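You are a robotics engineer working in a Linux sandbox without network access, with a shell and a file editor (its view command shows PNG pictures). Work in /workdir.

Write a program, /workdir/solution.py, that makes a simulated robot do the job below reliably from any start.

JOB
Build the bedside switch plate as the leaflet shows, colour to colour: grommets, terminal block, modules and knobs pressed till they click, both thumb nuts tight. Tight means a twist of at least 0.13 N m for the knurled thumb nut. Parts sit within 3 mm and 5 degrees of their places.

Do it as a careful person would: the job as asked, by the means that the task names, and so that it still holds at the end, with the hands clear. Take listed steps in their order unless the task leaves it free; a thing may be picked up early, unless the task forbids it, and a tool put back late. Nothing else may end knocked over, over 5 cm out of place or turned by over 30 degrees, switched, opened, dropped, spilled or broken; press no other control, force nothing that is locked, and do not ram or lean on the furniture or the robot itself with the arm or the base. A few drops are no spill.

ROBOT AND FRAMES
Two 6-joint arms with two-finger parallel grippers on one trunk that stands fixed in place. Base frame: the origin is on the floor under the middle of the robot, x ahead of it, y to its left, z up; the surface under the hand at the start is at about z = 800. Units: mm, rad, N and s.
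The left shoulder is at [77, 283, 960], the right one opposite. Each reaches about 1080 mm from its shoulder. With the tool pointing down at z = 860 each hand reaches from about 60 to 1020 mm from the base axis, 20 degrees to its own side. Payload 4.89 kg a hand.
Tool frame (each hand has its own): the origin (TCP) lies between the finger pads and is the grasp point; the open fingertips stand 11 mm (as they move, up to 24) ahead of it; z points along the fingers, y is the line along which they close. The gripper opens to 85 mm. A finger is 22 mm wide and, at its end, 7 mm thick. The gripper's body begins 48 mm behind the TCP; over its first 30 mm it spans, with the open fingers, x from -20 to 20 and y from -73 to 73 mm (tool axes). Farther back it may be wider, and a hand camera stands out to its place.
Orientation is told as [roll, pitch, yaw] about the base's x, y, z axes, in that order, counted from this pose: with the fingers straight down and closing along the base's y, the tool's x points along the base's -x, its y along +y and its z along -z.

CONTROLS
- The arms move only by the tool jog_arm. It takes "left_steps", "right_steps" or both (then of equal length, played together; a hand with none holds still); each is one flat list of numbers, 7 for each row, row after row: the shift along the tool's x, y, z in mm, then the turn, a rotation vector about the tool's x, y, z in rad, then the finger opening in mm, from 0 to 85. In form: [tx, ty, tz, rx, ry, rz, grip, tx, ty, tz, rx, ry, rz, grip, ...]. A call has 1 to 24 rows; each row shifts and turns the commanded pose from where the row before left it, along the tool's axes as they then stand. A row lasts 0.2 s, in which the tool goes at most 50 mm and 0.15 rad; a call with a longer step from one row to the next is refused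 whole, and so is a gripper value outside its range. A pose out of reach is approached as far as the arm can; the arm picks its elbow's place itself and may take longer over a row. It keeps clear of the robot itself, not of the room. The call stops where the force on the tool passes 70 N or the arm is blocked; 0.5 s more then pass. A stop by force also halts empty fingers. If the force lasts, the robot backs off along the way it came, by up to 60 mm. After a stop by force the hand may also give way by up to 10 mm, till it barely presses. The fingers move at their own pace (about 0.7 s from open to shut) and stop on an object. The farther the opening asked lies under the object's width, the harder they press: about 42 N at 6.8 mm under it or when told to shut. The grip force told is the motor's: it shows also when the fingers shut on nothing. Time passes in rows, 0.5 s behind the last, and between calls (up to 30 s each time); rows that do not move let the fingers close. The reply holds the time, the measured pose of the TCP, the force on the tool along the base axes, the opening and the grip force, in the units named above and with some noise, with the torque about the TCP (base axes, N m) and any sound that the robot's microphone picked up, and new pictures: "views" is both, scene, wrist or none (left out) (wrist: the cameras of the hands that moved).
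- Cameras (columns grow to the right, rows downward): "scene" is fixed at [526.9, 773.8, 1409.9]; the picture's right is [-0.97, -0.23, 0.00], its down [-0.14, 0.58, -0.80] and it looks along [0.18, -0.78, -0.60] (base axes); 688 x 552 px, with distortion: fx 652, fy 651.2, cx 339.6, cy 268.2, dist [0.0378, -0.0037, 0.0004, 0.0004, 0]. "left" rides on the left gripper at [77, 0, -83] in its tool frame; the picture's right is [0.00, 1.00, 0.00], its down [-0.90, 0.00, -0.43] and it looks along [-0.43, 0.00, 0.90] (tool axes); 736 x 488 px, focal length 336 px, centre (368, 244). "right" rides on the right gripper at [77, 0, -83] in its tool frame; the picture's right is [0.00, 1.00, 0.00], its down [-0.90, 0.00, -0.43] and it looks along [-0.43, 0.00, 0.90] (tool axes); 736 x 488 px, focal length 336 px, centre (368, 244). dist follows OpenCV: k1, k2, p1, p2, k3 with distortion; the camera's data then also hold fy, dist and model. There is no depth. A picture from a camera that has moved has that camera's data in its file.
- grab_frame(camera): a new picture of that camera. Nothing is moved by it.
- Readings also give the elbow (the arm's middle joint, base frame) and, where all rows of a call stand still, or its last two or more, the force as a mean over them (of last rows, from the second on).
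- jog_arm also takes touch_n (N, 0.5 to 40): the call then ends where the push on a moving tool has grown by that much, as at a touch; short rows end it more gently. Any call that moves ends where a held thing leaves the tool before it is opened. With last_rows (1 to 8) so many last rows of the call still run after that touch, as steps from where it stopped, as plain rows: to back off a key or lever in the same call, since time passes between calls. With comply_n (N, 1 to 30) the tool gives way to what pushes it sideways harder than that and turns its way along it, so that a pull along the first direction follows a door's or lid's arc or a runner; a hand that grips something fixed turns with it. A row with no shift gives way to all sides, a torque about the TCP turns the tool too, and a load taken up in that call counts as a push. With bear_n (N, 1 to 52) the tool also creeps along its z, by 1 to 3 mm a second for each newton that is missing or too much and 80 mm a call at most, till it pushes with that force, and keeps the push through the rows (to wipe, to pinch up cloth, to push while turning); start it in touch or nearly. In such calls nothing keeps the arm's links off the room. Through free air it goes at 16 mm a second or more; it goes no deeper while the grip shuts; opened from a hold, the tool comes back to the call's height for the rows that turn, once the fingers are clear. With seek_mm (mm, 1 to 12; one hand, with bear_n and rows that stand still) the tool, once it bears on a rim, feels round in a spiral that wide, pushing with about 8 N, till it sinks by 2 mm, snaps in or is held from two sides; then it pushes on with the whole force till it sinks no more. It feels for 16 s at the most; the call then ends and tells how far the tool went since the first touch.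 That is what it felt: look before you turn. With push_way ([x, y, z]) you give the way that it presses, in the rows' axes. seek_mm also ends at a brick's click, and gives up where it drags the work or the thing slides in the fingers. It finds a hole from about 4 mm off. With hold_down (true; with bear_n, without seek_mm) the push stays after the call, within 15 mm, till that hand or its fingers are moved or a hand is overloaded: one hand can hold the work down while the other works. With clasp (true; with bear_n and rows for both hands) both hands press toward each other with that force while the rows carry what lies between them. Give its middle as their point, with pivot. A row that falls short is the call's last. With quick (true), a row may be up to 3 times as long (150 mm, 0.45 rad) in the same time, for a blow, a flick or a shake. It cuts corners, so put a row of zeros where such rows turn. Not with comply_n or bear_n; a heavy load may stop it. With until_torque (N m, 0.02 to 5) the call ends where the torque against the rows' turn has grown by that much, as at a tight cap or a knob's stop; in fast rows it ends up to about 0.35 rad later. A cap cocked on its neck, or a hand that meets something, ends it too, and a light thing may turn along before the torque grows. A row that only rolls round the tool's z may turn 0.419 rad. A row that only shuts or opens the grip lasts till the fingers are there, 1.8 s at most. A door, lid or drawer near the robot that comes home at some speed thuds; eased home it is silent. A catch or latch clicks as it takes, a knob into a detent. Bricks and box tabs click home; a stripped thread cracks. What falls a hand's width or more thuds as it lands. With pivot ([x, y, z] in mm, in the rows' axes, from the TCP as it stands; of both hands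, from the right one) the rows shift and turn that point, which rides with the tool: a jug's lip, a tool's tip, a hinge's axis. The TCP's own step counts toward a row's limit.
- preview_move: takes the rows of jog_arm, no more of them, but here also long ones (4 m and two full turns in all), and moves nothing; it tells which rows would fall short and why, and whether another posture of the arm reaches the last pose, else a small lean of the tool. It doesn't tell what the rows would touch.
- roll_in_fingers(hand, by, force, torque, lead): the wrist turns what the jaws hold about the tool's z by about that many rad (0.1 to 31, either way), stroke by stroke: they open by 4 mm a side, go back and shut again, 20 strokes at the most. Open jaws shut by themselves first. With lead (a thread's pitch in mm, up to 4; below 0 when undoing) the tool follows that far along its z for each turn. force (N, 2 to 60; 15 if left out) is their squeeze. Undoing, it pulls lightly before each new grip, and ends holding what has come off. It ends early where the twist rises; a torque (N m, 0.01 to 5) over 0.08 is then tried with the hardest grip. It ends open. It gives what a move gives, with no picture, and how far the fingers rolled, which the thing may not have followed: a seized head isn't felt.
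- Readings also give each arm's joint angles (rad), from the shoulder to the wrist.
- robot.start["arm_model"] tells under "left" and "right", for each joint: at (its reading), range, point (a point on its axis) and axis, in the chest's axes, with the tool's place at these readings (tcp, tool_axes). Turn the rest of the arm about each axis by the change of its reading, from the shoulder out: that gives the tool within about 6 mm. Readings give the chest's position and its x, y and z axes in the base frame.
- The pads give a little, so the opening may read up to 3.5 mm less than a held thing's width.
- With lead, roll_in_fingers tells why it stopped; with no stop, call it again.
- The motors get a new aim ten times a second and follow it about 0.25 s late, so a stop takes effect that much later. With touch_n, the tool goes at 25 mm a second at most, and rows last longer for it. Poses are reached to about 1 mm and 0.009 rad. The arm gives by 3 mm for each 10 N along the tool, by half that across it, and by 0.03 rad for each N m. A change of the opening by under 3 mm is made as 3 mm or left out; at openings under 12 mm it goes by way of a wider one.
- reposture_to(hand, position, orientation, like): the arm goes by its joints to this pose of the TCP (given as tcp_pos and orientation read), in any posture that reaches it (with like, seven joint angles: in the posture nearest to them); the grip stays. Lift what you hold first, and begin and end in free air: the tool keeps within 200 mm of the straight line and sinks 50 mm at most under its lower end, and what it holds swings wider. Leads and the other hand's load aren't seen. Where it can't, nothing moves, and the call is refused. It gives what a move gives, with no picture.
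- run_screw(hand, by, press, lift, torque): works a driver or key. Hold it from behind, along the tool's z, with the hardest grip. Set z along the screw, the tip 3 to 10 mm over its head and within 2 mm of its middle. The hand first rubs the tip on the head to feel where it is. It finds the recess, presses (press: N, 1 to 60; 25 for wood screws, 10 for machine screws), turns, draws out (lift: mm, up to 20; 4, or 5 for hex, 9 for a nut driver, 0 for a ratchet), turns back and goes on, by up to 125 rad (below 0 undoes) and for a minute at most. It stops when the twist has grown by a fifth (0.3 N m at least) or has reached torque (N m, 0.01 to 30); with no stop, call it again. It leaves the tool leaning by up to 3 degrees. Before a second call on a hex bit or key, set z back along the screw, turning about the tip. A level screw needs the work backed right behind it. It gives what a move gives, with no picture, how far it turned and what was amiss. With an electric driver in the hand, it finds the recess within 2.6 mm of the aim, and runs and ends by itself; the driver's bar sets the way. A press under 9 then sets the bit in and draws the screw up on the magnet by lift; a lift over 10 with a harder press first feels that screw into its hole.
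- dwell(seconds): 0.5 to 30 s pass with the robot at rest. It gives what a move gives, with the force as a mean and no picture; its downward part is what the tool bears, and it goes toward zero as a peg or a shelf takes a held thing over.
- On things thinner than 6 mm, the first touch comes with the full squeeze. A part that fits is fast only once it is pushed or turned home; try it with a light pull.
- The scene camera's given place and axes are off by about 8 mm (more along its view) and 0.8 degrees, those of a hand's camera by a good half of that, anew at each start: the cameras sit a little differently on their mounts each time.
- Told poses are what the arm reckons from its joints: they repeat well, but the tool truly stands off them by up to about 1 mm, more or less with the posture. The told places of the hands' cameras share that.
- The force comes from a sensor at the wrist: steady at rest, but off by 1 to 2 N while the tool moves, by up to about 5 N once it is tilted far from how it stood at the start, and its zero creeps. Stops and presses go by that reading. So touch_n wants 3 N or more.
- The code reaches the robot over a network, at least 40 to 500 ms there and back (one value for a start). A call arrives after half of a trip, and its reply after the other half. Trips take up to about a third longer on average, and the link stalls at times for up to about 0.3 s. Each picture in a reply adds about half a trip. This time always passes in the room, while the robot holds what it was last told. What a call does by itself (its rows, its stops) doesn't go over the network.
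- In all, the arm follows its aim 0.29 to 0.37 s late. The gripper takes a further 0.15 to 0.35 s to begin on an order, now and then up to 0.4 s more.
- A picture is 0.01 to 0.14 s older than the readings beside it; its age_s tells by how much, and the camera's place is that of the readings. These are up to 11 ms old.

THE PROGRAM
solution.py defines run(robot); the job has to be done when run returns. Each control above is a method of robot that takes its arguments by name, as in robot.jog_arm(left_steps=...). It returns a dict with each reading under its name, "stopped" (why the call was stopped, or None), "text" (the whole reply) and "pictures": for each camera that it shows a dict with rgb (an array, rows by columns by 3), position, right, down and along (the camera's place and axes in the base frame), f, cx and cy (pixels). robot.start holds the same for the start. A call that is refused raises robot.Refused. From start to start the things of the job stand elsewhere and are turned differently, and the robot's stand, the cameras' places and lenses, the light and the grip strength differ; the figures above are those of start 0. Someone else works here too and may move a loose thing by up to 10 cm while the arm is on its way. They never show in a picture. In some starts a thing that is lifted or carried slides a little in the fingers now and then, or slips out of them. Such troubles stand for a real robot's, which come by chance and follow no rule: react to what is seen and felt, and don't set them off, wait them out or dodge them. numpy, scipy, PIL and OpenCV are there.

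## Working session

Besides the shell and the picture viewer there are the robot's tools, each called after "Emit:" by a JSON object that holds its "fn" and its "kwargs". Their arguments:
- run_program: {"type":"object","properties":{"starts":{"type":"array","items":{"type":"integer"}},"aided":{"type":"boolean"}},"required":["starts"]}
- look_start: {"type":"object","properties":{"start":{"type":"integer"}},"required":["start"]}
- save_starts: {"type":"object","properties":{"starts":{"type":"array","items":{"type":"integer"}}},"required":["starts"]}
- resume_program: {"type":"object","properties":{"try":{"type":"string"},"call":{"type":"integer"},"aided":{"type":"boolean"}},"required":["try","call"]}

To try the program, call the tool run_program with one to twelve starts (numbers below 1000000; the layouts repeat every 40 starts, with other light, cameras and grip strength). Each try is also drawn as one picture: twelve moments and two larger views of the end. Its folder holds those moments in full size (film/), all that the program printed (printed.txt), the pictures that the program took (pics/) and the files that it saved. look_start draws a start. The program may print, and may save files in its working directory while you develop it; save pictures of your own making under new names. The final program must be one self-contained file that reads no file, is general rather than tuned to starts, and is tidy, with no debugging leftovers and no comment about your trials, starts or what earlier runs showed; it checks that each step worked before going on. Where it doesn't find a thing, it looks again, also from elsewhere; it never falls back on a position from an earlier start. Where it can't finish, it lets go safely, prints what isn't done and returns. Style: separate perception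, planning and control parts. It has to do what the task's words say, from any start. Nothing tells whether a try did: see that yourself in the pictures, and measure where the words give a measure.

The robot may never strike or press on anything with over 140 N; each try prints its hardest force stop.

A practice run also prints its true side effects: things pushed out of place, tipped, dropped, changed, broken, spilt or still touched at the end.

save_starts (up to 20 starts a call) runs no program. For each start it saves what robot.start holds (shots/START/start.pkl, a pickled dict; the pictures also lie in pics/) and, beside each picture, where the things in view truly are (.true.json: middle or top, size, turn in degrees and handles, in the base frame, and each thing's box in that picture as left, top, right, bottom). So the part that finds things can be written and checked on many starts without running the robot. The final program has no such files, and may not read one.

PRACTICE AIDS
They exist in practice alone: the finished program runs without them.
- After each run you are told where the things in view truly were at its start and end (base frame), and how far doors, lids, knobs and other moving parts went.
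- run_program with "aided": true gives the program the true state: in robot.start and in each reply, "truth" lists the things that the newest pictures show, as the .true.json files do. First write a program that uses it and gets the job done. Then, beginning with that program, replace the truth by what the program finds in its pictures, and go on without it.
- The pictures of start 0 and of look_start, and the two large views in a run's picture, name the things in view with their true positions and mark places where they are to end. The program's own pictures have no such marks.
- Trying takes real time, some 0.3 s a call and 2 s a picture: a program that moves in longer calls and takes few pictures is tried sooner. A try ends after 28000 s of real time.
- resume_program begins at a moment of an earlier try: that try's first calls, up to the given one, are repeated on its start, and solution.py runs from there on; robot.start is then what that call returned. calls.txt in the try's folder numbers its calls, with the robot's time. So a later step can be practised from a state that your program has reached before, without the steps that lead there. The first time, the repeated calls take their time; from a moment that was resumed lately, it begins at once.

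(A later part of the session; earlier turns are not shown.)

```bash
cd /workdir; cat src/40_planning.py
```

```text
# ======================================================================================
# Planning
# ======================================================================================

def kept_out(y, steps):
    return joined(span((x, 900), y, (TABLE, TABLE + height)) for x, height in steps)


# Room left, in the board's frame, to the leaflet and the press beyond it and the tools at its ends.
FAR_SIDE = (kept_out((-230, 900), ((168, 22), (176, 45), (186, 75), (200, 110), (220, 170), (250, 300)))
            + kept_out((-395, -250), ((159, 30), (187, 75), (200, 330))) + kept_out((-900, -230), [(215, 330)]))
BOARD_ENDS = (kept_out((382, 900), ((-10, 212), (60, 236))) + kept_out((450, 900), [(-900, 100)])
              + kept_out((-900, -520), [(-900, 180)]))
OVER_PARTS, OVER_BOX = BOARD + 52, 72       # carried things stay above these heights of the box's frame
HOVER = 36                                  # the hand's last look at a part is from this far over its grip
HEADINGS = [turn(UP * math.pi * i / 4) @ EX for i in range(8)]
MOST_LEAN = math.radians(61)


def leanings(angles):
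    """Tool directions: straight down, and leaning to all sides by these angles."""
    return [-UP] + [turn(heading * angle) @ -UP for angle in angles for heading in HEADINGS]


def tool_axes(direction, yaw):
    return turn_onto(-UP, direction) @ turn(UP * yaw) @ TOOL_DOWN


LOOKING_AXES = np.array([tool_axes(direction, yaw) for direction in leanings((0.25, 0.5))
                         for yaw in np.arange(12) * math.pi / 6])


@functools.lru_cache(maxsize=None)
def hand_points(opening):
    """Points that cover the hand, in the tool frame, and the room that each of them needs."""
    solids = gripper_solids(opening)
    points, room = [CAMERA.p - 8 * CAMERA.z], [36]
    meshes = [(4, 0), (6, 0), (8, 0), (15, 2)] * 2 + [(30, 5)]
    for middle, half, (spacing, margin) in zip(solids.middles, solids.halves, meshes):
        grid = vec(*itertools.product(*(np.linspace(-1, 1, math.ceil(2 * size / spacing) + 1) for size in half)))
        skin = grid[np.abs(grid).max(1) == 1]
        points += list(middle + skin * half)
        room += [margin] * len(skin)
    return np.array(points), np.array(room, float)


def leading_edge(axes):
    """From the middle of the shut fingertips to where they first meet level ground."""
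    half, thick = FINGER[0][:2]
    corners = vec(*itertools.product((half, -half), (thick, -thick), [0])) @ axes.T
    return corners[corners[:, 2] < corners[:, 2].min() + 1.2].mean(0)


def arched(values):
    """The lowest concave sequence that is nowhere under the values."""
    values = np.array(values, float)
    for _ in range(len(values) ** 2):
        values[1:-1] = np.maximum(values[1:-1], (values[:-2] + values[2:]) / 2)
    return values


class Kinematics:
    """An arm's reach and the room that it takes, with the elbow up."""

    def __init__(self, model, chest):
        points = np.array(model["point"]) + chest
        across, along = vec(*model["axis"][1]), vec(*model["tool_axes"][2])
        self.hub = points[0]
        self.upper = norm(np.cross(points[3] - points[1], across))
        self.fore = norm(np.cross(points[4] - points[3], across))
        self.offset = (points[5] - self.hub) @ across
        self.link = abs((points[6] - points[5]) @ vec(*model["axis"][5]))
        self.hand = (model["tcp"] + chest - points[5]) @ along
        self.roll_limit = model["range"][6][1] - 0.12
        self.side = np.sign(self.hub[1])
        self.park = Pose(TOOL_DOWN, (380, 480 * self.side, 1130))

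    def wrist(self, p, z):
        """The wrist's centre, the normal of the arm's plane, and the axis of the wrist's middle joint."""
        centre = p - self.hand * z
        x, y = (centre - self.hub)[:2]
        pan = math.atan2(y, x) - math.asin(min(1, max(-1, self.offset / math.hypot(x, y))))
        across = vec(-math.sin(pan), math.cos(pan), 0)
        return centre, across, unit(np.cross(z, across))

    def roll(self, tool):
        axis = self.wrist(tool.p, tool.z)[2]
        return math.atan2(-np.cross(axis, tool.R[:, 0]) @ tool.z, -axis @ tool.R[:, 0])

    def slack(self, tool):
        """How much farther the arm could stretch."""
        centre, across, axis = self.wrist(tool.p, tool.z)
        return self.upper + self.fore - norm(centre - self.link * axis - self.offset * across - self.hub)

    def reaches(self, tool, grace=0):
        before_trunk = (tool.p - self.hand * tool.z)[0] > 330 - grace
        return before_trunk and self.slack(tool) > 4 - grace and abs(self.roll(tool)) < self.roll_limit + 0.02 * grace

    def covering(self, tool, opening):
        """Points that cover the hand, the wrist and the forearm, and the room that each needs."""
        centre, across, axis = self.wrist(tool.p, tool.z)
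        knuckle = centre - self.link * axis
        chord = knuckle - self.offset * across - self.hub
        along = min(self.upper, (self.upper ** 2 - self.fore ** 2 + chord @ chord) / (2 * norm(chord)))
        elbow = along * unit(chord) + math.sqrt(self.upper ** 2 - along ** 2) * unit(np.cross(chord, across))
        links = [(tool.p - 150 * tool.z, centre - 20 * tool.z), (centre, knuckle),
                 (knuckle, self.hub + chord), (self.hub + chord, self.hub + elbow)]
        arm = np.vstack([np.linspace(a, b, 5) for a, b in links])
        points, room = hand_points(round(opening))
        return np.vstack([tool.place(points), arm]), np.hstack([room, np.repeat([52, 60, 85, 85], 5)])

    def path(self, a, b):
        """Poses on the straight way from a to b; the wrist rolls the way that its range allows."""
        first, last = self.roll(a), self.roll(b)
        lean = unit(np.cross(a.z, b.z)) * angle_between(a.z, b.z)
        count = max(1, math.ceil(max(norm(b.p - a.p) / 22, (norm(lean) + abs(last - first)) / 0.11)))
        poses = []
        for share in np.linspace(0, 1, count + 1):
            p, z = a.p + (b.p - a.p) * share, turn(lean * share) @ a.z
            poses.append(Pose(turn(z * (first + (last - first) * share)) @ axes_from(z, -self.wrist(p, z)[2]), p))
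        return poses


def closings(kind, up):
    """The directions, in the part's frame, along which the fingers can close on it, with its width."""
    if not kind.round:
        axes = [EX, EY, UP]
    elif abs(up[2]) > 0.97:
        axes = [turn(UP * math.pi * i / 8) @ EX for i in range(8)]
    else:
        axes = [unit(np.cross(UP, up)), UP]
    half = kind.waist.halves[0]
    widths = [kind.shape.high[2] if axis is UP else 2 * (half[0] if kind.round else half @ axis) for axis in axes]
    if kind.web and up[2] > 0.99:
        axes, widths = axes + [EY], widths + [WEB]
    return [(axis * side, width) for axis, width in zip(axes, widths) for side in SIDES
            if width < 70 and abs(axis @ up) < 0.8]


def grip_axes(kind, up, faces, most_lean):
    """Tool axes in the part's frame that lean little enough both now and with one of the faces up."""
    for (closing, width), pitch in itertools.product(closings(kind, up), np.radians(np.arange(-82.5, 83, 7.5))):
        approach = turn(closing * pitch) @ unit(closing * (closing @ up) - up)
        for face in faces(closing):
            if angle_between(approach, -up) < MOST_LEAN and angle_between(approach, -face) < most_lean and abs(face @ closing) < 0.1:
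                yield closing, width, face, np.column_stack([np.cross(closing, approach), closing, approach])


def best_hold(kind, axes, width, floors):
    """The grip with these tool axes that lays the most pad on the part, and a measure of that.

    Each floor is a direction of the part and the height along it that the fingers stay above.
    """
    across, closing, approach = axes.T
    waist = kind.web if width == WEB else kind.waist
    if closing[2]:
        middle, half = kind.shape.middle, vec(3, 3, 0)
    else:
        middle, half = waist.middles[0], np.minimum(waist.halves[0], 12) * (UP if kind.round else 1 - abs(closing))
    aside, deep = (grid.reshape(-1, 1) for grid in np.meshgrid(np.arange(-12, 13, 0.5), np.arange(-6, 14, 0.5)))

    def covered(points):
        return ramp(np.abs(points @ across - aside), 12, 9) * ramp(deep - points @ approach, -1.5, 2)

    contact = vec(*itertools.product(*(np.linspace(-size, size, 7 if size else 1) for size in 0.86 * half)))
    merit = covered(contact).mean(1) + 0.003 * (deep - np.abs(aside))[:, 0]
    if width == WEB:
        rims = vec(*((side * (waist.halves[0, 0] + x), 0, half[2]) for x in range(-1, 20, 2) for side in SIDES))
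        merit[covered(rims).max(1) > 0] = 0
    tips = middle + aside * across + deep * approach
    for up, floor in floors:
        merit[tips @ up - 11 * abs(across @ up) - (width / 2 + 14) * abs(closing @ up) < floor] = 0
    return Pose(axes, tips[merit.argmax()] - approach * tip_length(width)), merit.max() * (0.6 if closing[2] else 1)


class Carry:
    """A planned carry: the arm, the tool's pose in the part's frame, and the part's goal."""

    def __init__(self, arm, sighting, grip, face, width, opening):
        self.arm, self.sighting, self.kind, self.grip = arm, sighting, sighting.kind, grip
        self.face = face                        # the part's direction that is to end up
        self.width, self.opening = width, opening
        self.goal, self.final = None, False

    @property
    def away(self):
        """The way from which the hand comes to the part."""
        closing = self.sighting.pose.R @ self.grip.R[:, 1]
        return unit(UP - closing * closing[2])

    def laid(self, heading):
        """The part's axes when that face of it is up and the fingers close along the heading."""
        return axes_from(UP, heading) @ axes_from(self.face, self.grip.R[:, 1]).T


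class Planner:
    """Finds poses and ways that the arms reach and that keep clear of what is in the scene."""

    def __init__(self, scene, kinematics):
        self.scene, self.kinematics = scene, kinematics
        self.failed = []                        # tool poses in which a grip went wrong
        self.taken = Solids()                   # clearings in which something unseen was felt

    def obstacles(self, arm, without=None):
        """All that an arm has to keep clear of, the other arm in its park too."""
        side = -self.kinematics[arm].side
        parked = span((-200, 520), (370 * side, 600 * side), (1085, 1500))
        loose = joined(sighting.solids() for sighting in self.scene.loose if sighting is not without)
        return self.scene.fixed() + loose + (FAR_SIDE + BOARD_ENDS).at(self.scene.board) + parked

    def free(self, arm, tools, openings, obstacles, margin):
        """Whether the arm reaches all these poses and keeps the margin there at all these openings."""
        kinematics = self.kinematics[arm]
        if not all(kinematics.reaches(tool, max(0, -margin)) for tool in tools):
            return False
        for tool, opening in itertools.product(tools, openings):
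            points, room = kinematics.covering(tool, opening)
            close = np.linalg.norm(points - tool.p, axis=1) + room < 110
            for chosen, solids in ((close, obstacles.near(tool.p, 115 + margin)), (~close, obstacles)):
                if (solids.distance(points[chosen]) - room[chosen]).min() < margin:
                    return False
        return True

    def route(self, arm, start, goal, openings, load):
        """Poses from over the start to over the goal; load holds a held part's corners in the tool frame."""
        kinematics, scene = self.kinematics[arm], self.scene
        below = (slab(3000, 3000, (TABLE, OVER_PARTS)) + slab(110, 210, (TABLE, OVER_BOX))).at(scene.box)
        below += BOARD_ENDS.at(scene.board) + joined(sighting.bounds() for sighting in scene.loose).grown(6)
        far_side = FAR_SIDE.at(scene.board)

        def cover(tool):
            points, rooms = zip(*(kinematics.covering(tool, opening) for opening in openings))
            return np.vstack([*points, tool.place(load)]), np.hstack([*rooms, np.zeros(len(load))])

        def lift(tool):
            points, room = cover(tool)
            return max(0, (below.top(points) + room - points[:, 2]).max())

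        def pull(tool):
            for back in range(0, 200, 4):
                points, room = cover(tool.shifted(-EX * back))
                if kinematics.slack(tool.shifted(-EX * back)) > 3 and (far_side.distance(points) - room).min() > 0:
                    break
            return back

        tools = kinematics.path(start, goal)
        for need, way in ((lift, UP), (pull, -EX), (lift, UP)):
            tools = [tool.shifted(way * amount) for tool, amount in zip(tools, arched([need(tool) for tool in tools]))]
        return tools

    def viewpoints(self, arm, now, target, distance, count, slant=0.6, apart=0.75, axis=None):
        """Tool poses that show the target from different sides, along the axis if one is given."""
        kinematics, obstacles, fixed = self.kinematics[arm], self.obstacles(arm), self.scene.fixed()
        tools = [Pose(R, target - R @ CAMERA.place(UP * distance)) for R in LOOKING_AXES]
        sights = -LOOKING_AXES @ CAMERA.z
        rolls = vec(*map(kinematics.roll, tools))
        costs = 0.3 * np.arccos(-LOOKING_AXES[:, 2, 2]) + 3 * np.maximum(np.arccos(sights[:, 2]) - slant, 0)
        if axis is not None:
            costs -= 2 * np.abs(sights @ axis)
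        around = target + 6 * vec(EX, -EX, EY, -EY, UP)
        chosen = []
        for _ in range(count):
            for index in np.argsort(costs + 0.07 * np.abs(rolls - kinematics.roll(now))):
                tool = tools[index]
                if fixed.hide(around, tool.place(CAMERA.p)).sum() < 2 and self.free(arm, [tool], [85], obstacles, 12):
                    break
            else:
                break
            now = tool
            chosen.append(tool)
            unlike = np.arccos(np.clip(sights @ sights[index], -1, 1)) + 0.15 * np.abs(rolls - rolls[index])
            costs = costs + 2 * np.maximum(apart - unlike, 0)
        return chosen

    def approach(self, point, opening, arm, without=None):
        """The arm and the most upright tool pose that bring the fingertips down to a point."""
        obstacles = {name: self.obstacles(name, without) for name in self.kinematics}
        for direction in leanings((0.07, 0.14, 0.25, 0.4, 0.55)):
            for name, yaw in itertools.product(sorted(obstacles, key=lambda name: name != arm), (1, -1, 0, 2)):
                R = tool_axes(direction, yaw * math.pi / 2)
                tool = Pose(R, point - direction * tip_length(opening) - (0 if opening else 0.8 * leading_edge(R)))
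                if self.free(name, [tool, tool.shifted(UP * 15)], [opening], obstacles[name], 0.3):
                    return name, tool
        return None, None

    def slide(self, sighting, arm):
        """For a part that cannot be taken: an arm, a tool pose on its top, and a shift that frees it."""
        outline, middle = sighting.pose.place(sighting.kind.shape.points), sighting.middle
        top = outline[outline[:, 2] > outline[:, 2].max() - 1.5].mean(0)
        name, tool = self.approach(top + UP * 3, 0, arm, sighting)
        if not name:
            return None
        obstacles, ground = self.obstacles(name, sighting), self.scene.fixed()
        beside = obstacles.over(outline[:, 2].min() + 3).near(middle, 200)
        least = min(beside.distance(outline).min(), 3) - 1
        shifts = []
        for heading in (turn(UP * math.pi * i / 8) @ EX for i in range(16)):
            for shift in np.outer(np.arange(10, 90, 10), heading):
                room = beside.distance(outline + shift).min()
                drop = np.ptp(ground.top(middle + vec(0 * shift, shift, shift + 12 * heading)))
                if room < least or drop > 2 or not self.free(name, [tool.shifted(shift)], [0], obstacles, 0.3):
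                    break
                upright = Pose(TOOL_DOWN, middle + shift + UP * 50)
                slack = max(kinematics.slack(upright) for kinematics in self.kinematics.values())
                shifts.append((min(room, 30) + 2 * min(slack, 20) - 0.05 * norm(shift), shift))
        return (name, tool, max(shifts, key=lambda pair: pair[0])[1]) if shifts else None

    def failures_like(self, tool):
        return sum(norm(tool.p - other.p) < 25 and (np.abs((tool.R * other.R).sum(0)) > 0.93).all() for other in self.failed)

    def takings(self, sighting, faces, most_lean, sinkings, arm, suits=bool):
        """The ways to take a part that leave one of its faces free to be turned up, the best first.

        faces gives those directions of the part for a closing direction; sinkings are heights over
        its lowest point that the fingers may then keep to; arm is the one preferred.
        """
        kind, pose, up = sighting.kind, sighting.pose, sighting.pose.R[2]
        options = {}
        for closing, width, face, axes in grip_axes(kind, up, faces, most_lean):
            lean, last_lean = angle_between(axes[:, 2], -up), angle_between(axes[:, 2], -face)
            for sunk, higher in itertools.product(sinkings, (0, 3, 7, 14)):
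                floors = [(up, (kind.corners @ up).min() + 2 + higher), (face, (kind.corners @ face).min() + sunk)]
                middle_grip, hold = best_hold(kind, axes, width, floors)
                for along, name in itertools.product((0, 28, -28, 50, -50)[:3 if width == WEB else 5 if kind.long else 1], self.kinematics):
                    grip, kinematics = middle_grip.shifted(EY * along), self.kinematics[name]
                    tool = pose @ grip
                    if hold > 0.18 and kinematics.reaches(tool):
                        cost = (lean ** 2 + 1.5 * last_lean ** 2 + 0.5 * (lean + last_lean) + 0.008 * abs(along)
                                - 2 * min(hold, 0.65) - 0.1 * hold + 2 * (hold < 0.3) + 0.3 * (sunk < 0) + 0.8 * (width == WEB)
                                + 0.15 * (name != arm) + 0.02 * abs(kinematics.roll(tool))
                                + 0.002 * max(0, 60 - kinematics.slack(tool)) + self.failures_like(tool))
                        options[cost] = Carry(name, sighting, grip, face, width, width + 16)
                        options[cost + 0.6] = Carry(name, sighting, grip, face, width, width + 7)
        obstacles, given = {name: self.obstacles(name, sighting) for name in self.kinematics}, set()
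        for carry in map(options.get, sorted(options)):
            way = (carry.arm, *carry.face, *carry.grip.R.flat)
            if way not in given and suits(carry):
                tools = [(pose @ carry.grip).shifted(carry.away * height) for height in (0, 12, HOVER)]
                margin = 0.1 * (carry.opening - carry.width) - 0.2
                if self.free(carry.arm, tools, [carry.opening, carry.width], obstacles[carry.arm], margin):
                    given.add(way)
                    yield carry

    def seats(self, carry, goal, margin):
        """Whether the part, held as it is, can be brought down to this seat and let go."""
        top = self.scene.box.p[2] + OVER_BOX - goal.p[2]
        tools = [(goal @ carry.grip).shifted(UP * height) for height in (top, top / 2, 0)]
        return self.kinematics[carry.arm].reaches(tools[0], max(0, -margin)) and self.free(
            carry.arm, tools, [carry.width + 5, carry.width], self.obstacles(carry.arm, carry.sighting), margin)

    def insertion(self, sighting, seat, arm, most_lean):
        """A carry straight to the seat."""
        kind, box = sighting.kind, self.scene.box

        def finds_seat(carry):
            now = sighting.pose @ carry.grip
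            goals = [Pose(carry.laid(box.R @ heading), box.place(seat)) for heading in HEADINGS[::2]]
            goals.sort(key=lambda goal: 4 * abs((goal @ carry.grip).R[1, 1]) + now.angle_to(goal @ carry.grip))
            goals = (goal for goal in goals if kind.alike(goal.R, box.R) < 0.1 and self.seats(carry, goal, 0.3))
            carry.goal, carry.final = next(goals, None), True
            return carry.goal

        return next(self.takings(sighting, lambda closing: [UP], most_lean, [kind.sunk], arm, finds_seat), None)

    def needed_lean(self, kind, seat):
        """The least lean of the tool with which an arm reaches over the seat."""
        over = self.scene.box.place(seat * (1, 1, 0)) + UP * (OVER_BOX + kind.sunk + 6)
        for lean, side in itertools.product(np.radians(np.arange(0, 31, 7.5)), SIDES):
            R = turn(EX * side * lean) @ tool_axes(-UP, math.pi / 2)
            if any(kinematics.slack(Pose(R, over - 23 * R[:, 2])) > 4 for kinematics in self.kinematics.values()):
                break
        return lean

    def clearings(self, sighting):
        """Level places with room round them where the part can be set down, the handiest first."""
        scene, radius = self.scene, sighting.kind.shape.radius
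        places = scene.board.place(list(itertools.product((-215, -85, -45, 0, 45), range(-300, 301, 30), [0])))
        fixed = scene.fixed()
        places[:, 2] = fixed.top(places)
        rims = fixed.top(places[:, None] + (radius + 15) * np.array(HEADINGS))
        loose = joined(other.solids() for other in scene.loose if other is not sighting)
        room = (loose + self.taken + BACK_BOX.solids.at(scene.box)).distance(places + UP * 8) - radius
        costs = (np.linalg.norm(places - sighting.middle, axis=1) + np.linalg.norm(places - scene.box.p, axis=1)
                 + 3 * np.maximum(places[:, 0] - 720, 0) + 4 * np.maximum(60 - room, 0)
                 + 150 * (places[:, 2] < scene.board.p[2] + BOARD - 5))
        good = (room > 22) & (np.abs(rims - places[:, 2:]).max(1) < 2) & (places[:, 2] < scene.board.p[2] + BOARD + 5)
        chosen = []
        for place in places[good][np.argsort(costs[good])]:
            if len(chosen) < 8 and all(norm(place - other) > 70 for other in chosen):
                chosen.append(place)
        return chosen

    def layings(self, carry):
        """Poses, in one clearing after another, in which the held part or a fingertip meets the ground."""
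        kind, now = carry.kind, carry.sighting.pose
        obstacles = self.obstacles(carry.arm, carry.sighting)
        fingers = carry.grip.place(hand_points(round(carry.width))[0])
        lowest = min((kind.corners @ carry.face).min(), (fingers @ carry.face).min() - 1)
        turns = sorted(map(carry.laid, HEADINGS), key=lambda R: now.angle_to(Pose(R)))
        for place in self.clearings(carry.sighting):
            goals = (Pose(R, place - R @ kind.shape.middle * (1, 1, 0) - UP * lowest) for R in turns)
            yield (goal for goal in goals if self.free(
                carry.arm, [(goal @ carry.grip).shifted(UP * height) for height in (2, 50)], [carry.width + 16], obstacles, 2))

    def staging(self, sighting, faces, arm, then):
        """A carry to a clearing with one of these faces up, from where `then` finds a way on."""
        trials = ((carry, goal) for carry in itertools.islice(self.takings(sighting, faces, MOST_LEAN, (2, -2), arm), 10)
                  for goals in self.layings(carry) for goal in itertools.islice(goals, 4))
        for carry, goal in itertools.islice(trials, 20):
            if self.supposing(sighting, self.scene.settled(sighting.kind, goal), then):
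                carry.goal = goal
                return carry
        return None

    def supposing(self, sighting, pose, plan):
        """What the plan would find if the part lay in this pose."""
        actual, sighting.pose = sighting.pose, pose
        found = plan(sighting)
        sighting.pose = actual
        return found

    def plan(self, sighting, seat, arm):
        """The next carry on a part's way to its seat: there, or to stand it up, or to lay it handier."""
        most_lean = self.needed_lean(sighting.kind, seat) + 0.15

        def insert(part):
            return self.insertion(part, seat, arm, most_lean)

        def stand_up(part):
            return self.staging(part, lambda closing: [UP], arm, insert)

        def sides(closing):
            return [] if closing[2] else [np.cross(closing, UP) * side for side in SIDES]

        carry = insert(sighting) or stand_up(sighting) or self.insertion(sighting, seat, arm, 0.55)
        resting = sighting.kind.nearest_face(sighting.pose.R[2])
        if not carry and resting[2] < 0.5:
            carry = self.staging(sighting, sides, arm, stand_up)
        return carry or self.staging(sighting, lambda closing: [resting], arm, bool)
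```

```bash
cd /workdir; cat src/50_control.py; cat dev/inject.py; cat dev/footer.py; cat dev/build.sh; cat dev/show.sh; cat dev/pic.py
```

```text
# ======================================================================================
# Control
# ======================================================================================

GIVE = 0.55     # mm by which the commanded pose leads the tool for each newton that it bears


class Trouble(Exception):
    """Something did not go as planned."""


class Arm:
    """Moves one arm and its gripper, and keeps their readings and the commanded pose (the aim)."""

    def __init__(self, robot, name):
        self.robot, self.name = robot, name
        self.mount = Mount()
        self.bias, self.clicks, self.held_width = np.zeros(3), 0, None
        self.note(robot.start)
        self.bias = robot.start["pictures"][name]["position"] - self.tool.place(CAMERA.p)
        self.note(robot.start)
        self.aim, self.opening = self.tool, min(85.0, self.width)
        self.idle = self.force[2]               # the upward force as last read in free air

    def note(self, reply):
        axes = Rotation.from_euler("xyz", reply[self.name + "_orientation"]).as_matrix() @ TOOL_DOWN
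        self.tool = Pose(axes, reply[self.name + "_tcp_pos"] + self.bias)
        self.width, self.force = reply[self.name + "_gripper_width"], vec(*reply[self.name + "_wrist_force"])
        self.clicks += "snap" in str(reply.get("heard")) or "click" in str(reply.get("heard"))
        return reply

    def play(self, rows, **options):
        """Plays rows, each a pose in the frame of the one before. Returns why they were stopped, if so."""
        steps = [float(value) for row in rows for value in (*row.p, *turn_vector(row.R), self.opening)]
        stopped = self.note(self.robot.jog_arm(**{self.name + "_steps": steps}, **options))["stopped"]
        end = functools.reduce(Pose.__matmul__, rows, self.aim)
        way = unit(end.p - self.aim.p)
        if stopped:
            end = end.shifted(way * (way @ (self.tool.p - end.p)))
        astray = norm(end.p - self.tool.p) > 2.5 or end.angle_to(self.tool) > 0.02
        self.aim = self.tool if astray else self.tool.toward(end, 1 - 0.3 * norm(way))
        if self.held_width and (self.width < self.opening + 1.5 or "left the tool" in str(stopped)):
            self.held_width = None
            raise Trouble("the part slipped from the fingers")
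        if self.held_width and abs(self.width - self.held_width) > 4:
            self.held_width = self.width
            raise Trouble("the part has twisted in the fingers")
        if stopped and not options:
            raise Trouble("the hand met something")
        return stopped

    def follow(self, poses, step=45, **options):
        """Leads the tool through the poses, step mm a row at most. Returns whether it was stopped."""
        poses = list(poses)
        while poses:
            rows, last = [], self.aim
            while poses and len(rows) < 24:
                if len(poses) > 1 and self.rows_between(last, poses[1], step) == 1:
                    if norm(np.cross(poses[0].p - last.p, unit(poses[1].p - last.p))) < 2:
                        poses.pop(0)
                count = self.rows_between(last, poses[0], step)
                pose = last.toward(poses[0], 1 / count) if count > 1 else poses.pop(0)
                rows.append(last.inverse() @ pose)
                last = pose
            if self.play(rows, **options):
                return True
        return False

    @staticmethod
    def rows_between(a, b, step):
        return max(1, math.ceil(max(norm(b.p - a.p) / step, a.angle_to(b) / 0.14)))

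    def feel(self, pose, step=2.5, force=4.5):
        """Goes slowly toward a pose. Returns whether it touched something first."""
        return self.follow([pose], step, touch_n=force)

    def settle(self, pose):
        """Feels its way to a pose near by till the readings agree with it. Returns whether it touched."""
        for _ in range(3):
            if self.feel(pose, 5, 6):
                return True
            if norm((pose.p - self.tool.p) * (1, 1, 0.5)) < 0.65 and pose.angle_to(self.tool) < 0.01:
                break
        return False

    def rise(self, height, step=20):
        self.follow([self.tool.shifted(UP * height)], step)

    def wriggle(self):
        self.play([Pose(turn(UP * angle)) for angle in (0.06, -0.12, 0.12, -0.12, 0.06)])

    def bear(self, force, shift=np.zeros(3), **options):
        """Presses straight down for a moment, or all through a level shift, and eases off again."""
        count, before = max(7, math.ceil(norm(shift) / 5)), self.force[2]
        self.play([Pose(None, shift @ self.tool.R / count)] * count,
                  bear_n=force, push_way=[float(value) for value in -self.tool.R[2]], **options)
        self.aim = self.tool.shifted(-UP * GIVE * max(0, self.force[2] - before))
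        self.rise(0)

    def set_fingers(self, opening):
        self.opening, self.held_width = float(np.clip(opening, 0, 85)), None
        self.play([Pose()])

    def take(self, width):
        """Shuts the fingers on something of this width. Returns whether they hold it."""
        self.set_fingers(width - 8)
        if -4 < self.width - width < 2.5:
            self.held_width = self.width
        return bool(self.held_width)

    def screw(self, angle, torque):
        """Turns a nut between the fingers down its thread. Returns whether it reached the torque."""
        reply = self.note(self.robot.roll_in_fingers(hand=self.name, by=angle, force=15, torque=torque, lead=1.0))
        self.aim, self.opening = self.tool, self.width
        return "torque" in str(reply["stopped"])

    def look(self):
        picture = self.robot.grab_frame(camera=self.name)["pictures"][self.name]
        return View(picture, self.mount, self.width)
# fault injection: lets the held part fall at a random moment of a carry
import random as _rnd
_R=_rnd.Random(int(abs(robot.start['pictures']['left']['rgb'][::50,::50].astype(int).sum())))
class _I: left=None; count={}
_take=Arm.take
def take(self,width):
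    r=_take(self,width); _I.left=None; _I.plan=r
    return r
Arm.take=take
_ins,_put=Job.insert,Job.put_down
def insert(self,carry):
    k=len(self.scene.fitted); _I.left=None
    if _I.count.get(k,0)<1 and _R.random()<P_FINAL:
        far=norm((self.arm.tool.p-carry.goal.p)[:2]); _I.left=('near',_R.choice([0,0,10,25,45,70]),_R.random()<0.35,carry.goal.p); _I.count[k]=1
    try: return _ins(self,carry)
    finally: _I.left=None
def put_down(self,carry):
    k=len(self.scene.fitted); _I.left=None
    if _I.count.get(k,0)<1 and _R.random()<P_STAGE:
        _I.left=('rows',_R.randint(2,12)); _I.count[k]=1
    try: return _put(self,carry)
    finally: _I.left=None
Job.insert,Job.put_down=insert,put_down
_play=Arm.play
def play(self,rows,**o):
    if self.held_width and _I.left:
        hit=None; pose=self.aim
        for i,row in enumerate(rows):
            pose=pose@row
            if _I.left[0]=='rows':
                _I.left=('rows',_I.left[1]-1)
                if _I.left[1]<=0: hit=i; break
            else:
                _,d,low,goal=_I.left
                part=(pose@D.job.carry.grip.inverse()).p
                if (part[2]-goal[2]<D.job.carry.kind.entry+12 and norm((part-goal)[:2])<8) if low else norm((part-goal)[:2])<d+4: hit=i; break
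        if hit is not None:
            _I.left=None; was=self.opening; w=self.held_width; rows=rows[:hit+1]
            steps=[float(v) for i,row in enumerate(rows) for v in (*row.p,*turn_vector(row.R),min(85,w+8) if i>=hit-1 else was)]
            self.note(self.robot.jog_arm(**{self.name+'_steps':steps}))
            self.aim=self.tool; self.held_width=None; self.opening=w+8; _play(self,[Pose()]); self.opening=was
            say('INJECTED DROP'); raise Trouble('injected')
    return _play(self,rows,**o)
Arm.play=play

# ---- dev footer
import os, pickle, time as _time, traceback, sys
np.set_printoptions(suppress=True, linewidth=200, precision=1)
cv2.setNumThreads(1)
NAMES={'grommet':'grommet','terminal block':'terminal','grid frame':'grid frame','faceplate':'faceplate','thumb nut':'thumb nut','rocker switch':'rocker','red dimmer':'red dimmer module','blue dimmer':'blue dimmer module','charger':'charger','red knob':'red dimmer knob','blue knob':'blue dimmer knob'}
class D: out=None; depth=0; rob=None; truth={}; job=None; troubles=[]
def say(*a):
    D.out.write('%6.1f #%-4d'%(D.rob.time,D.rob._n-1)+'  '*D.depth+' '.join(map(str,a))+'\n'); D.out.flush()
def versus(si):
    l=[t for ts in D.truth.values() for t in ts if NAMES[si.kind.name] in t['name']]
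    tilt=math.degrees(angle_between(si.pose.z,UP))
    s='%-14s %s sc %.2f e %.2f f %.2f tilt %3.0f'%(si.kind.name,si.middle.round(),si.score,si.edges,si.fill,tilt)
    if not l: return s
    t=min(l,key=lambda t:norm(vec(*t['centre'])-si.middle)); d=si.middle-t['centre']
    bad=norm(d)>3.5 or abs(tilt-t['tilt'])>8
    return s+' (%3.0f) d %s %s'%(t['tilt'],d.round(1),'BAD' if bad else '')
def brief(x):
    if isinstance(x,Sighting): return versus(x) if x.pose.p[2]>500 else 'in box %s e %.2f f %.2f'%(brief(x.pose),x.edges,x.fill)
    if isinstance(x,Kind): return x.name
    if isinstance(x,Carry):
        t=x.sighting.pose@x.grip; s='Carry(%s %s lean %.0f w %.0f/%.0f'%(x.arm,x.kind.name,math.degrees(angle_between(t.z,-UP)),x.width,x.opening)
        if x.goal is not None: s+=' -> %s lean %.0f %s'%(x.goal.p.round(),math.degrees(angle_between((x.goal@x.grip).z,-UP)),'final' if x.final else '')
        return s+' grip %s)'%x.grip.p.round(1)
    if isinstance(x,Pose): return 'P%s r%s'%(x.p.round(1),np.degrees(turn_vector(x.R)).round(1))
    if isinstance(x,(list,tuple)): return '[%d views]'%len(x) if x and isinstance(x[0],View) else '('+', '.join(map(brief,x))+')'
    if isinstance(x,(float,np.floating)): return '%.2f'%x
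    if isinstance(x,(Shape,Solids,Mount,View)) or (isinstance(x,np.ndarray) and x.size>9): return '.'
    return str(x)
class Logged:
    def __init__(s,robot):
        s._r=robot; s.start=robot.start; s.Refused=robot.Refused; s._n=0; os.makedirs('log',exist_ok=True); s._save('start',{},robot.start); s.time=robot.start.get('time',0)
    def _save(s,name,k,r):
        q=dict(r); q['pictures']={c:{**p,'rgb':cv2.imencode('.png',np.asarray(p['rgb'],np.uint8),[cv2.IMWRITE_PNG_COMPRESSION,1])[1]} for c,p in (r.get('pictures') or {}).items()}
        pickle.dump((name,k,q),open('log/%04d.pkl'%s._n,'wb')); s._n+=1
        if r.get('pictures') and r.get('truth'):
            new={}
            for t in r['truth']:
                if 'tilt' in t: new.setdefault(t['name'],[]).append(t)
            for n,ts in new.items():
                if len(ts)==1 and ('grommet' in n or 'nut' in n): ts=ts+[t for t in D.truth.get(n,[]) if norm(vec(*t['centre'])-ts[0]['centre'])>3][:3]
                D.truth[n]=ts
    def __getattr__(s,name):
        f=getattr(s._r,name)
        def g(**k):
            try: r=f(**k)
            except s.Refused as e: say('REFUSED',name,e); raise
            s._save(name,k,r); s.time=r.get('time',s.time)
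            if name!='grab_frame':
                h=k.get('hand') or ('left' if 'left_steps' in k else 'right')
                o={a:(round(b,2) if isinstance(b,float) else b) for a,b in k.items() if 'steps' not in a and a not in('push_way','hand')}
                F=vec(*r[h+'_wrist_force'])
                say('.',h[0].upper(),len(k.get(h+'_steps',[]))//7 or name,o or '',r[h+'_tcp_pos'],'w',r[h+'_gripper_width'],'F %s'%F if norm(F)>2.5 else '',('HEARD %s'%r['heard']) if r.get('heard') else '',('| '+str(r['stopped'])[:150]) if r['stopped'] else '')
            return r
        return g
def traced(owner,name,after=None,enter=True):
    f=owner[name] if isinstance(owner,dict) else getattr(owner,name)
    def g(*a,**k):
        args=a if isinstance(owner,dict) else a[1:]
        if enter: say(name.upper(),*map(brief,args),*('%s=%s'%(x,brief(y)) for x,y in k.items()))
        D.depth+=1; t0=_time.process_time()
        try: r=f(*a,**k)
        except Trouble as e:
            D.depth-=1
            if not getattr(e,'said',0): e.said=1; say('TROUBLE in',name,':',e); D.troubles.append('%d:%s'%(len(D.job.scene.fitted) if D.job.scene else -1,e))
            raise
        except BaseException: D.depth-=1; raise
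        D.depth-=1
        if r is not None or not enter: say(name,'=>',brief(r),'' if enter else '(%.1fs)'%(_time.process_time()-t0))
        if after: after(r,*a,**k)
        return r
    if isinstance(owner,dict): owner[name]=g
    else: setattr(owner,name,g)
def after_update(r,scene,views,doubted=None):
    seen=D.__dict__.get('seen',set())
    for si in scene.loose:
        if id(si) not in seen and ('BAD' in versus(si) or len(views)>4 or (doubted and doubted.kind is si.kind)): say('   ',versus(si))
    D.seen={id(si) for si in scene.loose}; D.keep=list(scene.loose)
    if scene.missing(): say('    missing',[k.name for k in scene.missing()])
def snapshot(r,job,*a):
    kinds=[k for k,_ in LEAFLET]
    sc=job.scene
    pickle.dump(dict(box=(sc.box.R,sc.box.p),board=(sc.board.R,sc.board.p),fitted=len(sc.fitted),loose=[(kinds.index(s.kind),s.pose.R,s.pose.p) for s in sc.loose],
        mounts={n:(a.mount.error.R,a.mount.error.p,a.mount.cast) for n,a in job.arms.items()}),open('log/state%04d.pk'%(D.rob._n-1),'wb'))
def boxtruth(): return [(t['centre'],t['tilt']) for ts in D.truth.values() for t in ts if 'back box' in t['name']]
def after_line(r,job,carry,*a): say('   grip',brief(carry.grip.inverse()),'box',brief(job.scene.box),boxtruth())
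def after_fit(r,job,kind,seat):
    say('STEP',kind.name,r); snapshot(r,job)
def after_cal(r,job): say('   mount',brief(job.arm.mount.error),job.arm.mount.cast.round(3).tolist(),'box',brief(job.scene.box),[t['centre'] for ts in D.truth.values() for t in ts if 'back box' in t['name']])
for _n in 'prepare find_box sweep inspect locate pick_up let_go put_down set_aside slide enter insert see_seated press_from_above tighten secure recover'.split():
    if hasattr(Job,_n): traced(Job,_n)
traced(Job,'fit_part',after_fit); traced(Job,'line_up',after_line); traced(Job,'calibrate_camera',after_cal)
traced(Scene,'update',lambda r,*a,**k:(after_update(r,*a,**k),snapshot(r,D.job)),enter=False); traced(Planner,'plan',enter=False)
for _n in ('spot_box','calibrate','track'): traced(globals(),_n,enter=False)
def run(robot):
    D.out=open('out.txt','w'); D.rob=Logged(robot); D.job=Job(D.rob)
    if os.path.exists('/workdir/dev/hook.py'): globals()['robot']=robot; exec(open('/workdir/dev/hook.py').read(),globals())
    try: D.job.run()
    except Exception: say(traceback.format_exc()); print(traceback.format_exc()[-600:])
    say('END'); print('t %.0f calls %d'%(D.rob.time,D.rob._n),'; '.join(D.troubles)[:700])
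cd /workdir; if [ "$1" = clean ]; then cat src/*.py > solution.py; else cat src/*.py dev/footer.py > solution.py; fi; python3 -c "import solution" && wc -l solution.py
# show.sh run from to [all]
f=$(ls -d /workdir/runs/$1*|head -1)/out.txt
awk -v a=$2 -v b=$3 '{n=substr($2,2)+0; if(n>=a&&n<=b)print}' $f | { if [ "$4" = all ]; then cat; else grep -v -E ' \. [LR] [0-9]+  \[[^]]*\] w [0-9.]+ *$|locate =>|inspect =>|LOCATE|LINE_UP|ENTER|LET_GO|update => |PICK_UP|PUT_DOWN|INSERT'; fi; } | sed -E 's/  +/ /g; s/the force on the tool changed by as much as was asked/TOUCH/; s/stopped after row/row/' | cut -c1-190
import pickle,cv2,numpy as np,sys,glob,os
# pic.py run n1 n2 ... : next picture at or after each call number; crop option c=x0,y0,x1,y1
ims=[]; d=None; crop=None
for a in sys.argv[1:]:
    if a.startswith('c='): crop=list(map(int,a[2:].split(','))); continue
    if '_' in a: d='/workdir/runs/'+a; continue
    n=int(a)
    while True:
        name,k,q=pickle.load(open('%s/log/%04d.pkl'%(d,n),'rb'))
        if q['pictures']: break
        n+=1
    im=cv2.imdecode(list(q['pictures'].values())[0]['rgb'],1)[...,::-1].copy()
    if crop: im=cv2.resize(im[crop[1]:crop[3],crop[0]:crop[2]],(600,int(600*(crop[3]-crop[1])/(crop[2]-crop[0]))),interpolation=cv2.INTER_CUBIC)
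    cv2.putText(im,'%s #%d'%(d[-7:],n),(5,18),0,0.6,(0,255,255),2); ims.append(im)
c=3 if crop else 2
while len(ims)%c: ims.append(ims[0]*0)
cv2.imwrite('/workdir/pics/m.png',np.vstack([np.hstack(ims[i:i+c]) for i in range(0,len(ims),c)]))
```

```bash
cd /workdir; cat src/60_job.py
```

```text
# ======================================================================================
# The job
# ======================================================================================

PRESS, HARD_PRESS = 32, 45      # N, to make a part click
NUT_TORQUE = 0.2                # N m
ATTEMPTS = 16                   # carries and other tries for one part


class Job:
    def __init__(self, robot):
        chest = vec(*robot.start["chest position"])
        self.kinematics = {name: Kinematics(robot.start["arm_model"][name], chest) for name in ("left", "right")}
        self.arms = {name: Arm(robot, name) for name in self.kinematics}
        self.arm = self.arms["left"]
        self.refusal = robot.Refused
        self.floors = {}                        # the height of the box's floor as each arm reckons it
        self.scene = self.planner = self.carry = self.clue = None

    # ---- Moving and looking

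    def travel(self, goal):
        """Takes the hand, and more gently what it holds, over everything to a pose."""
        arm, step = self.arm, 25 if self.arm.held_width else 45
        if self.planner:
            load = self.carry.grip.local(self.carry.kind.corners) if arm.held_width else np.zeros((0, 3))
            way = self.planner.route(arm.name, arm.aim, goal, (arm.width, arm.opening), load)
        else:
            way = self.kinematics[arm.name].path(Pose(arm.aim.R, (*arm.aim.p[:2], goal.p[2])), goal)
        if norm(way[0].p - arm.aim.p) > 6:
            arm.follow(way[:1], step)
        if norm(way[-1].p - goal.p) > 6:
            arm.follow(way, step)
            way = []
        arm.follow(way + [goal], step)
        arm.idle = arm.force[2]
        if norm(arm.tool.p - goal.p) > 8:
            raise Trouble("the hand fell short of its goal")

    def park(self):
        self.travel(self.kinematics[self.arm.name].park)

    def use(self, name):
        """Makes this arm the working one; the other waits in its park."""
        if name != self.arm.name:
            self.park()
            self.arm = self.arms[name]
            if self.scene:
                self.scene.box.p[2] = self.floors.get(name, self.scene.box.p[2])

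    def arm_for(self, place):
        """The working arm, unless the place is well on the other's side."""
        side = self.kinematics[self.arm.name].side
        return self.arm.name if place[1] * side > -40 else next(name for name in self.arms if name != self.arm.name)

    def look_at(self, target, distance, count, **manner):
        views = []
        for tool in self.planner.viewpoints(self.arm.name, self.arm.tool, target, distance, count, **manner):
            self.arm.opening = 85
            self.travel(tool)
            views.append(self.arm.look())
        return views

    # ---- Getting to know the work place

    def find_box(self):
        found = []
        for name, y in (("left", 190), ("right", -190), ("left", 330), ("right", -330)):
            self.use(name)
            for x in (640, 800):
                self.travel(Pose(tool_axes(-UP, -np.sign(y) * math.pi / 2), (x, y, 1130)))
                found.append(spot_box(self.arm.look()))
            share, box = max(found, key=lambda pair: pair[0])
            if share > 0.4:
                return box
        raise Trouble("the back box was not found")

    def calibrate_camera(self):
        views = []
        for distance in (215, 250):
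            views += self.look_at(self.scene.box.place(UP * 30), distance, 5, slant=0.75, apart=1.4)
            share, box = calibrate(self.arm.mount, views, self.scene.box)
            if share > 0.45:
                self.scene.box, self.scene.board, self.floors[self.arm.name] = box, Pose(box.R, box.p), box.p[2]
                return
        raise Trouble("the back box was not made out from close by")

    def sweep(self, name, rows):
        """Pictures from above of one arm's half of the table, at these distances from the box."""
        self.use(name)
        side, views = self.kinematics[name].side, []
        columns = np.linspace(self.scene.box.p[1] + 50 * side, self.scene.box.p[1] + 340 * side - 30, 3)
        for y, order in zip(columns, (1, -1, 1)):
            for x in rows[::order]:
                target = vec(self.scene.box.p[0] + x, y, self.scene.box.p[2] + BOARD + 55)
                views += self.look_at(target, 240, 1, slant=0.25)
        return views

    def prepare(self):
        for self.arm in (self.arms["right"], self.arms["left"]):
            self.park()
        self.scene = Scene(self.find_box())
        self.planner = Planner(self.scene, self.kinematics)
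        views = []
        for name in self.arms:
            self.use(name)
            self.calibrate_camera()
            views += self.sweep(name, (-90, 60))
        self.scene.board = fit(WORK_BOARD, self.scene.box, belief((2, 2, 0.2), (0.001, 0.001, 0.005)), views, self.scene.solids())
        self.scene.update(views)

    # ---- Finding parts

    def searches(self, kind):
        """Looks ever wider for a missing part, first where it was last known to be. Pauses after each look."""
        scene = self.scene
        if self.clue is not None:
            self.use(self.arm_for(self.clue))
            target = vec(*self.clue[:2], scene.fixed().top(self.clue[None])[0] + 30)
            for distance in (210, 300):
                yield scene.update(self.look_at(target, distance, 3, slant=0.5, apart=0.9))
        for rows in ((-70, 80), (-290, -170), (-130, 20, 130)):
            for name in sorted(self.arms, key=lambda name: name != self.arm.name):
                yield scene.update(self.sweep(name, rows))
            yield scene.discover(kind, self.look_at(scene.box.place(UP * 40), 200, 4, slant=0.4), on_box=True)

    def inspect(self, sighting):
        """Looks at a part from close by. Returns what it then proves to be, or None if it is gone."""
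        kind = sighting.kind
        for _ in range(3):
            self.clue = place = sighting.middle
            views = self.look_at(place + UP * 15, 220 if kind.long else 165, 2)
            self.scene.update(views, doubted=sighting)
            sighting = self.scene.nearest(kind, place)
            if sighting and kind.hole and norm(sighting.middle - place) < 25 and abs(sighting.pose.z[2]) < 0.9:
                views += self.look_at(place + UP * 10, 165, 1, slant=0.95, axis=sighting.pose.z)
                self.scene.update(views, doubted=sighting)
                sighting = self.scene.nearest(kind, place)
            if not sighting or norm(sighting.middle - place) > 140:
                return None
            if norm(sighting.middle - place) < 25:
                return sighting
        return None

    def locate(self, kind, seat):
        """Finds a part of this kind and looks at it closely. Returns None if it is nowhere to be seen."""
        for _ in itertools.chain([None], self.searches(kind)):
            for _ in range(3):
                sighting = self.scene.nearest(kind, self.scene.box.place(seat) if self.clue is None else self.clue)
                if not sighting:
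                    break
                carry = self.planner.plan(sighting, seat, self.arm.name)
                self.use(carry.arm if carry else self.arm_for(sighting.middle))
                sighting = self.inspect(sighting)
                if sighting:
                    return sighting
        return None

    # ---- Handling parts

    def pick_up(self, carry):
        self.use(carry.arm)
        arm, sighting, shape = self.arm, carry.sighting, carry.kind.shape
        arm.opening = carry.opening
        self.travel((sighting.pose @ carry.grip).shifted(carry.away * HOVER))
        pose, share = track(shape, sighting.pose, belief((0.7, 0.7, 0.15), (0.002, 0.002, 0.02)),
                            belief((8, 8, 0.3), (0.004, 0.004, 0.2)), [arm.look()], self.scene.fixed())
        if share < 0.17 or norm(pose.place(shape.middle) - sighting.middle) > 4:
            raise Trouble("the part is no longer where it was")
        sighting.pose = pose
        tool = pose @ carry.grip
        if arm.feel(tool.shifted(carry.away * 1.5), 5, 6):
            raise Trouble("a finger came down on something")
        if arm.settle(tool):
            arm.rise(1)
        if not arm.take(carry.width):
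            arm.set_fingers(carry.opening)
            raise Trouble("the fingers missed the part")
        grip = pose.inverse() @ arm.tool
        across = carry.grip.R[:, 1]
        carry.grip = Pose(carry.grip.R, grip.p + across * (across @ (carry.grip.p - grip.p)))
        self.carry = carry
        self.scene.loose.remove(sighting)
        if arm.feel(tool.shifted(carry.away * 8), 4, 12) or arm.force[2] < arm.idle - 3.5:
            arm.feel(tool)
            self.let_go(carry.opening)
            raise Trouble("the part is stuck")

    def let_go(self, opening):
        """Opens the fingers and lifts them clear, working them loose if the box clings to them."""
        arm = self.arm
        arm.set_fingers(opening)
        tip = arm.tool.place(UP * tip_length(opening))
        over_box = self.scene.over_box(tip, 20)
        height = max(25, self.scene.box.p[2] + (OVER_BOX if over_box else OVER_PARTS) - tip[2])
        if over_box:
            arm.rise(7)
            height -= 7
            for _ in range(6):
                if arm.force[2] < arm.idle - 3:
                    arm.wriggle()
        arm.rise(height)

    def put_down(self, carry):
        arm, tool = self.arm, carry.goal @ carry.grip
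        self.travel(tool.shifted(UP * 45))
        if arm.feel(tool.shifted(UP * 9), 5):
            self.planner.taken += drum(30, (-30, 30)).at(Pose(None, carry.goal.place(carry.kind.shape.middle)))
            raise Trouble("the clearing is taken")
        arm.feel(tool.shifted(-UP * 8), 2, 4)
        pose = self.scene.settled(carry.kind, arm.tool @ carry.grip.inverse())
        self.let_go(carry.width + 16)
        self.scene.loose.append(Sighting(carry.kind, pose, 1, 1, 1))
        self.clue = pose.p

    def set_aside(self):
        """Puts the held part down in a clearing, on whichever face is the easiest."""
        arm, carry = self.arm, self.carry
        carry.sighting = Sighting(carry.kind, arm.tool @ carry.grip.inverse())
        carry.face = carry.kind.nearest_face(carry.sighting.pose.R[2])
        for carry.goal in (goal for goals in self.planner.layings(carry) for goal in itertools.islice(goals, 1)):
            try:
                return self.put_down(carry)
            except Trouble:
                if not arm.held_width:
                    raise
        arm.feel(arm.tool.shifted(-UP * 200), 4)
        return self.let_go(carry.width + 8)

    def slide(self, sighting):
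        """Draws a part that the fingers cannot take to a handier place, with a fingertip on its top."""
        plan = self.planner.slide(sighting, self.arm.name)
        if not plan:
            raise Trouble(f"the {sighting.kind.name} is out of reach")
        name, tool, shift = plan
        self.use(name)
        self.arm.opening = 0
        self.travel(tool.shifted(UP * 15))
        if self.arm.feel(tool.shifted(-UP * 9)):
            self.arm.bear(6)
            self.arm.bear(6, shift)
            sighting.pose = sighting.pose.shifted(0.8 * shift)
        self.let_go(0)

    # ---- Fitting parts

    def line_up(self, carry, place):
        """Sees how the held part lies to its place, and brings it straight over it. Returns that place."""
        arm, shape = self.arm, carry.kind.shape
        view = arm.look()
        part = in_hand(shape, view.tool @ carry.grip.inverse(), view, self.scene.fixed())
        carry.grip = part.inverse() @ view.tool
        goal = self.scene.holder(carry.kind, [view], shape.solids.at(part).grown(1)) @ place
        if not self.planner.seats(carry, goal, -3):
            raise Trouble("the part has shifted too far in the fingers")
        arm.settle(goal.shifted(UP * (part.p[2] - goal.p[2])) @ carry.grip)
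        return goal

    def height_over(self, goal):
        return (self.arm.tool @ self.carry.grip.inverse()).p[2] - goal.p[2]

    def enter(self, carry, goal, seek):
        """Lowers the held part into its place, feeling round so far for it. Returns whether it went in."""
        arm, inside = self.arm, carry.kind.rest + 2.3
        below = goal.shifted(-UP * 4) @ carry.grip
        arm.feel(below)
        for options in [{}, {"seek_mm": seek}] if seek else [{}]:
            height = self.height_over(goal)
            if height > inside:
                arm.bear(10, **options)
                if inside < self.height_over(goal) < height - 2:
                    arm.feel(arm.tool.shifted(-UP * (self.height_over(goal) + 4)))
        return self.height_over(goal) < inside

    def insert(self, carry):
        """Brings the held part to its place, presses it home and lets go. Returns whether it clicked."""
        arm, kind, clicks = self.arm, carry.kind, self.arm.clicks
        place = self.scene.box.inverse() @ carry.goal
        high, low = OVER_BOX - place.p[2], kind.entry + 5
        self.travel(carry.goal.shifted(UP * high) @ carry.grip)
        goal = self.line_up(carry, place)
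        if arm.feel(goal.shifted(UP * low) @ carry.grip, 5, 6):
            arm.rise(6)
        for seek in (0, 3, 4, 4):
            goal = self.line_up(carry, place)
            if self.enter(carry, goal, seek) or arm.clicks > clicks:
                break
            arm.rise(max(5, low - self.height_over(goal)), 5)
        else:
            raise Trouble("the part did not go in")
        for force in (PRESS, HARD_PRESS) if kind.clicks else [8]:
            if arm.clicks == clicks:
                arm.bear(force)
        self.let_go(carry.width + 4)
        return kind.clicks and arm.clicks > clicks

    def see_seated(self, kind, seat):
        """Looks at a part that is in or just over its place. Returns it, in the box's frame, or None."""
        top = self.scene.box.place(seat + UP * (kind.shape.high[2] + kind.rest + 3))
        self.use(self.arm_for(top))
        return self.scene.seated(kind, seat, self.look_at(top, 200 if kind.long else 160, 2))

    def press_from_above(self, kind, pose, seat):
        """Presses on a part with the shut fingertips. Returns whether it clicked, and whether it felt home."""
        top = UP * kind.shape.high[2]
        name, tool = self.planner.approach(self.scene.box.place(pose.place(top)), 0, self.arm.name)
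        if not name:
            return False, False
        self.use(name)
        arm = self.arm
        arm.opening, clicks = 0, arm.clicks
        self.travel(tool.shifted(UP * 15))
        touched = arm.feel(tool.shifted(-UP * (pose.p[2] - seat[2] + 6)))
        if touched:
            arm.bear(HARD_PRESS if kind.clicks else 10)
        height = arm.tool.p[2] - tool.p[2] + pose.p[2] - seat[2]
        self.let_go(0)
        return arm.clicks > clicks, touched and abs(height) < 3

    def tighten(self, seat, height):
        """Runs down a nut that sits so high over its seat. Returns whether it became tight."""
        name, tool = self.planner.approach(self.scene.box.place(seat + UP * NUT.sunk), 29, self.arm.name)
        if not name:
            raise Trouble("the nut is out of reach")
        if name != self.arm.name:
            self.use(name)
            name, tool = self.planner.approach(self.scene.box.place(seat + UP * NUT.sunk), 29, name)
        arm = self.arm
        arm.opening = 30
        self.travel(tool.shifted(UP * 15))
        if arm.feel(tool.shifted(UP * max(height, 0))):
            raise Trouble("a finger came down on the nut")
        tight = False
        for _ in range(4):
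            arm.settle(Pose(tool.R, (*tool.p[:2], max(arm.tool.p[2], tool.p[2]))))
            tight = arm.screw(31, NUT_TORQUE)
            if tight:
                break
            arm.follow(self.kinematics[name].path(arm.tool, Pose(tool.R, arm.tool.p)))
        self.let_go(30)
        return tight

    def secure(self, kind, seat):
        """Checks a part that was let go over its place, and makes it fast. Returns whether it is."""
        fast = not kind.clicks and kind is not NUT
        for _ in range(3):
            sighting = self.see_seated(kind, seat)
            if not sighting:
                return False
            pose, height = sighting.pose, sighting.pose.p[2] - seat[2]
            if fast and height < 2 and pose.z[2] > 0.997:
                return True
            if kind is NUT:
                fast = self.tighten(seat, height)
            else:
                clicked, fast = self.press_from_above(kind, pose, seat)
                if clicked:
                    return True
        self.scene.loose.append(Sighting(kind, self.scene.box @ pose, 1, 1, 1))
        return False

    def recover(self):
        """After a trouble: gets the hand empty and clear, and notes where to look."""
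        arm = self.arm
        self.clue = self.clue if self.carry is None else arm.tool.place(UP * 20)
        try:
            if arm.held_width:
                self.set_aside()
            else:
                self.let_go(max(arm.opening, self.carry.width + 4 if self.carry else 0))
        except (Trouble, self.refusal):
            self.clue = arm.tool.place(UP * 20)

    def fit_part(self, kind, seat):
        """One step of the leaflet. Returns whether it is done."""
        self.clue, over_place, lost = None, False, False
        for _ in range(ATTEMPTS):
            self.carry = None
            try:
                if over_place and self.secure(kind, seat):
                    return True
                over_place = False
                sighting = self.locate(kind, seat)
                if not sighting and lost:
                    break
                if not sighting:
                    over_place = lost = True
                    continue
                carry = self.planner.plan(sighting, seat, self.arm.name)
                if not carry:
                    self.slide(sighting)
                    continue
                self.planner.failed.append(sighting.pose @ carry.grip)
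                self.pick_up(carry)
                self.planner.failed.pop()
                if not carry.final:
                    self.put_down(carry)
                elif self.insert(carry):
                    return True
                else:
                    self.clue, over_place = self.scene.box.place(seat), True
            except (Trouble, self.refusal):
                if self.carry and not self.arm.held_width:
                    over_place = norm((self.arm.tool.p - self.scene.box.place(seat))[:2]) < 30
                self.recover()
        return False

    def run(self):
        try:
            self.prepare()
            for kind, seat in LEAFLET:
                if not self.fit_part(kind, seat):
                    break
                self.scene.fitted.append((kind, seat))
            self.park()
        except (Trouble, self.refusal) as trouble:
            print("Stopped:", trouble)
        left = [kind.name for kind, _ in LEAFLET[len(self.scene.fitted) if self.scene else 0:]]
        print("Not done: " + ", ".join(left) if left else "The switch plate is built.")


def run(robot):
    Job(robot).run()
```

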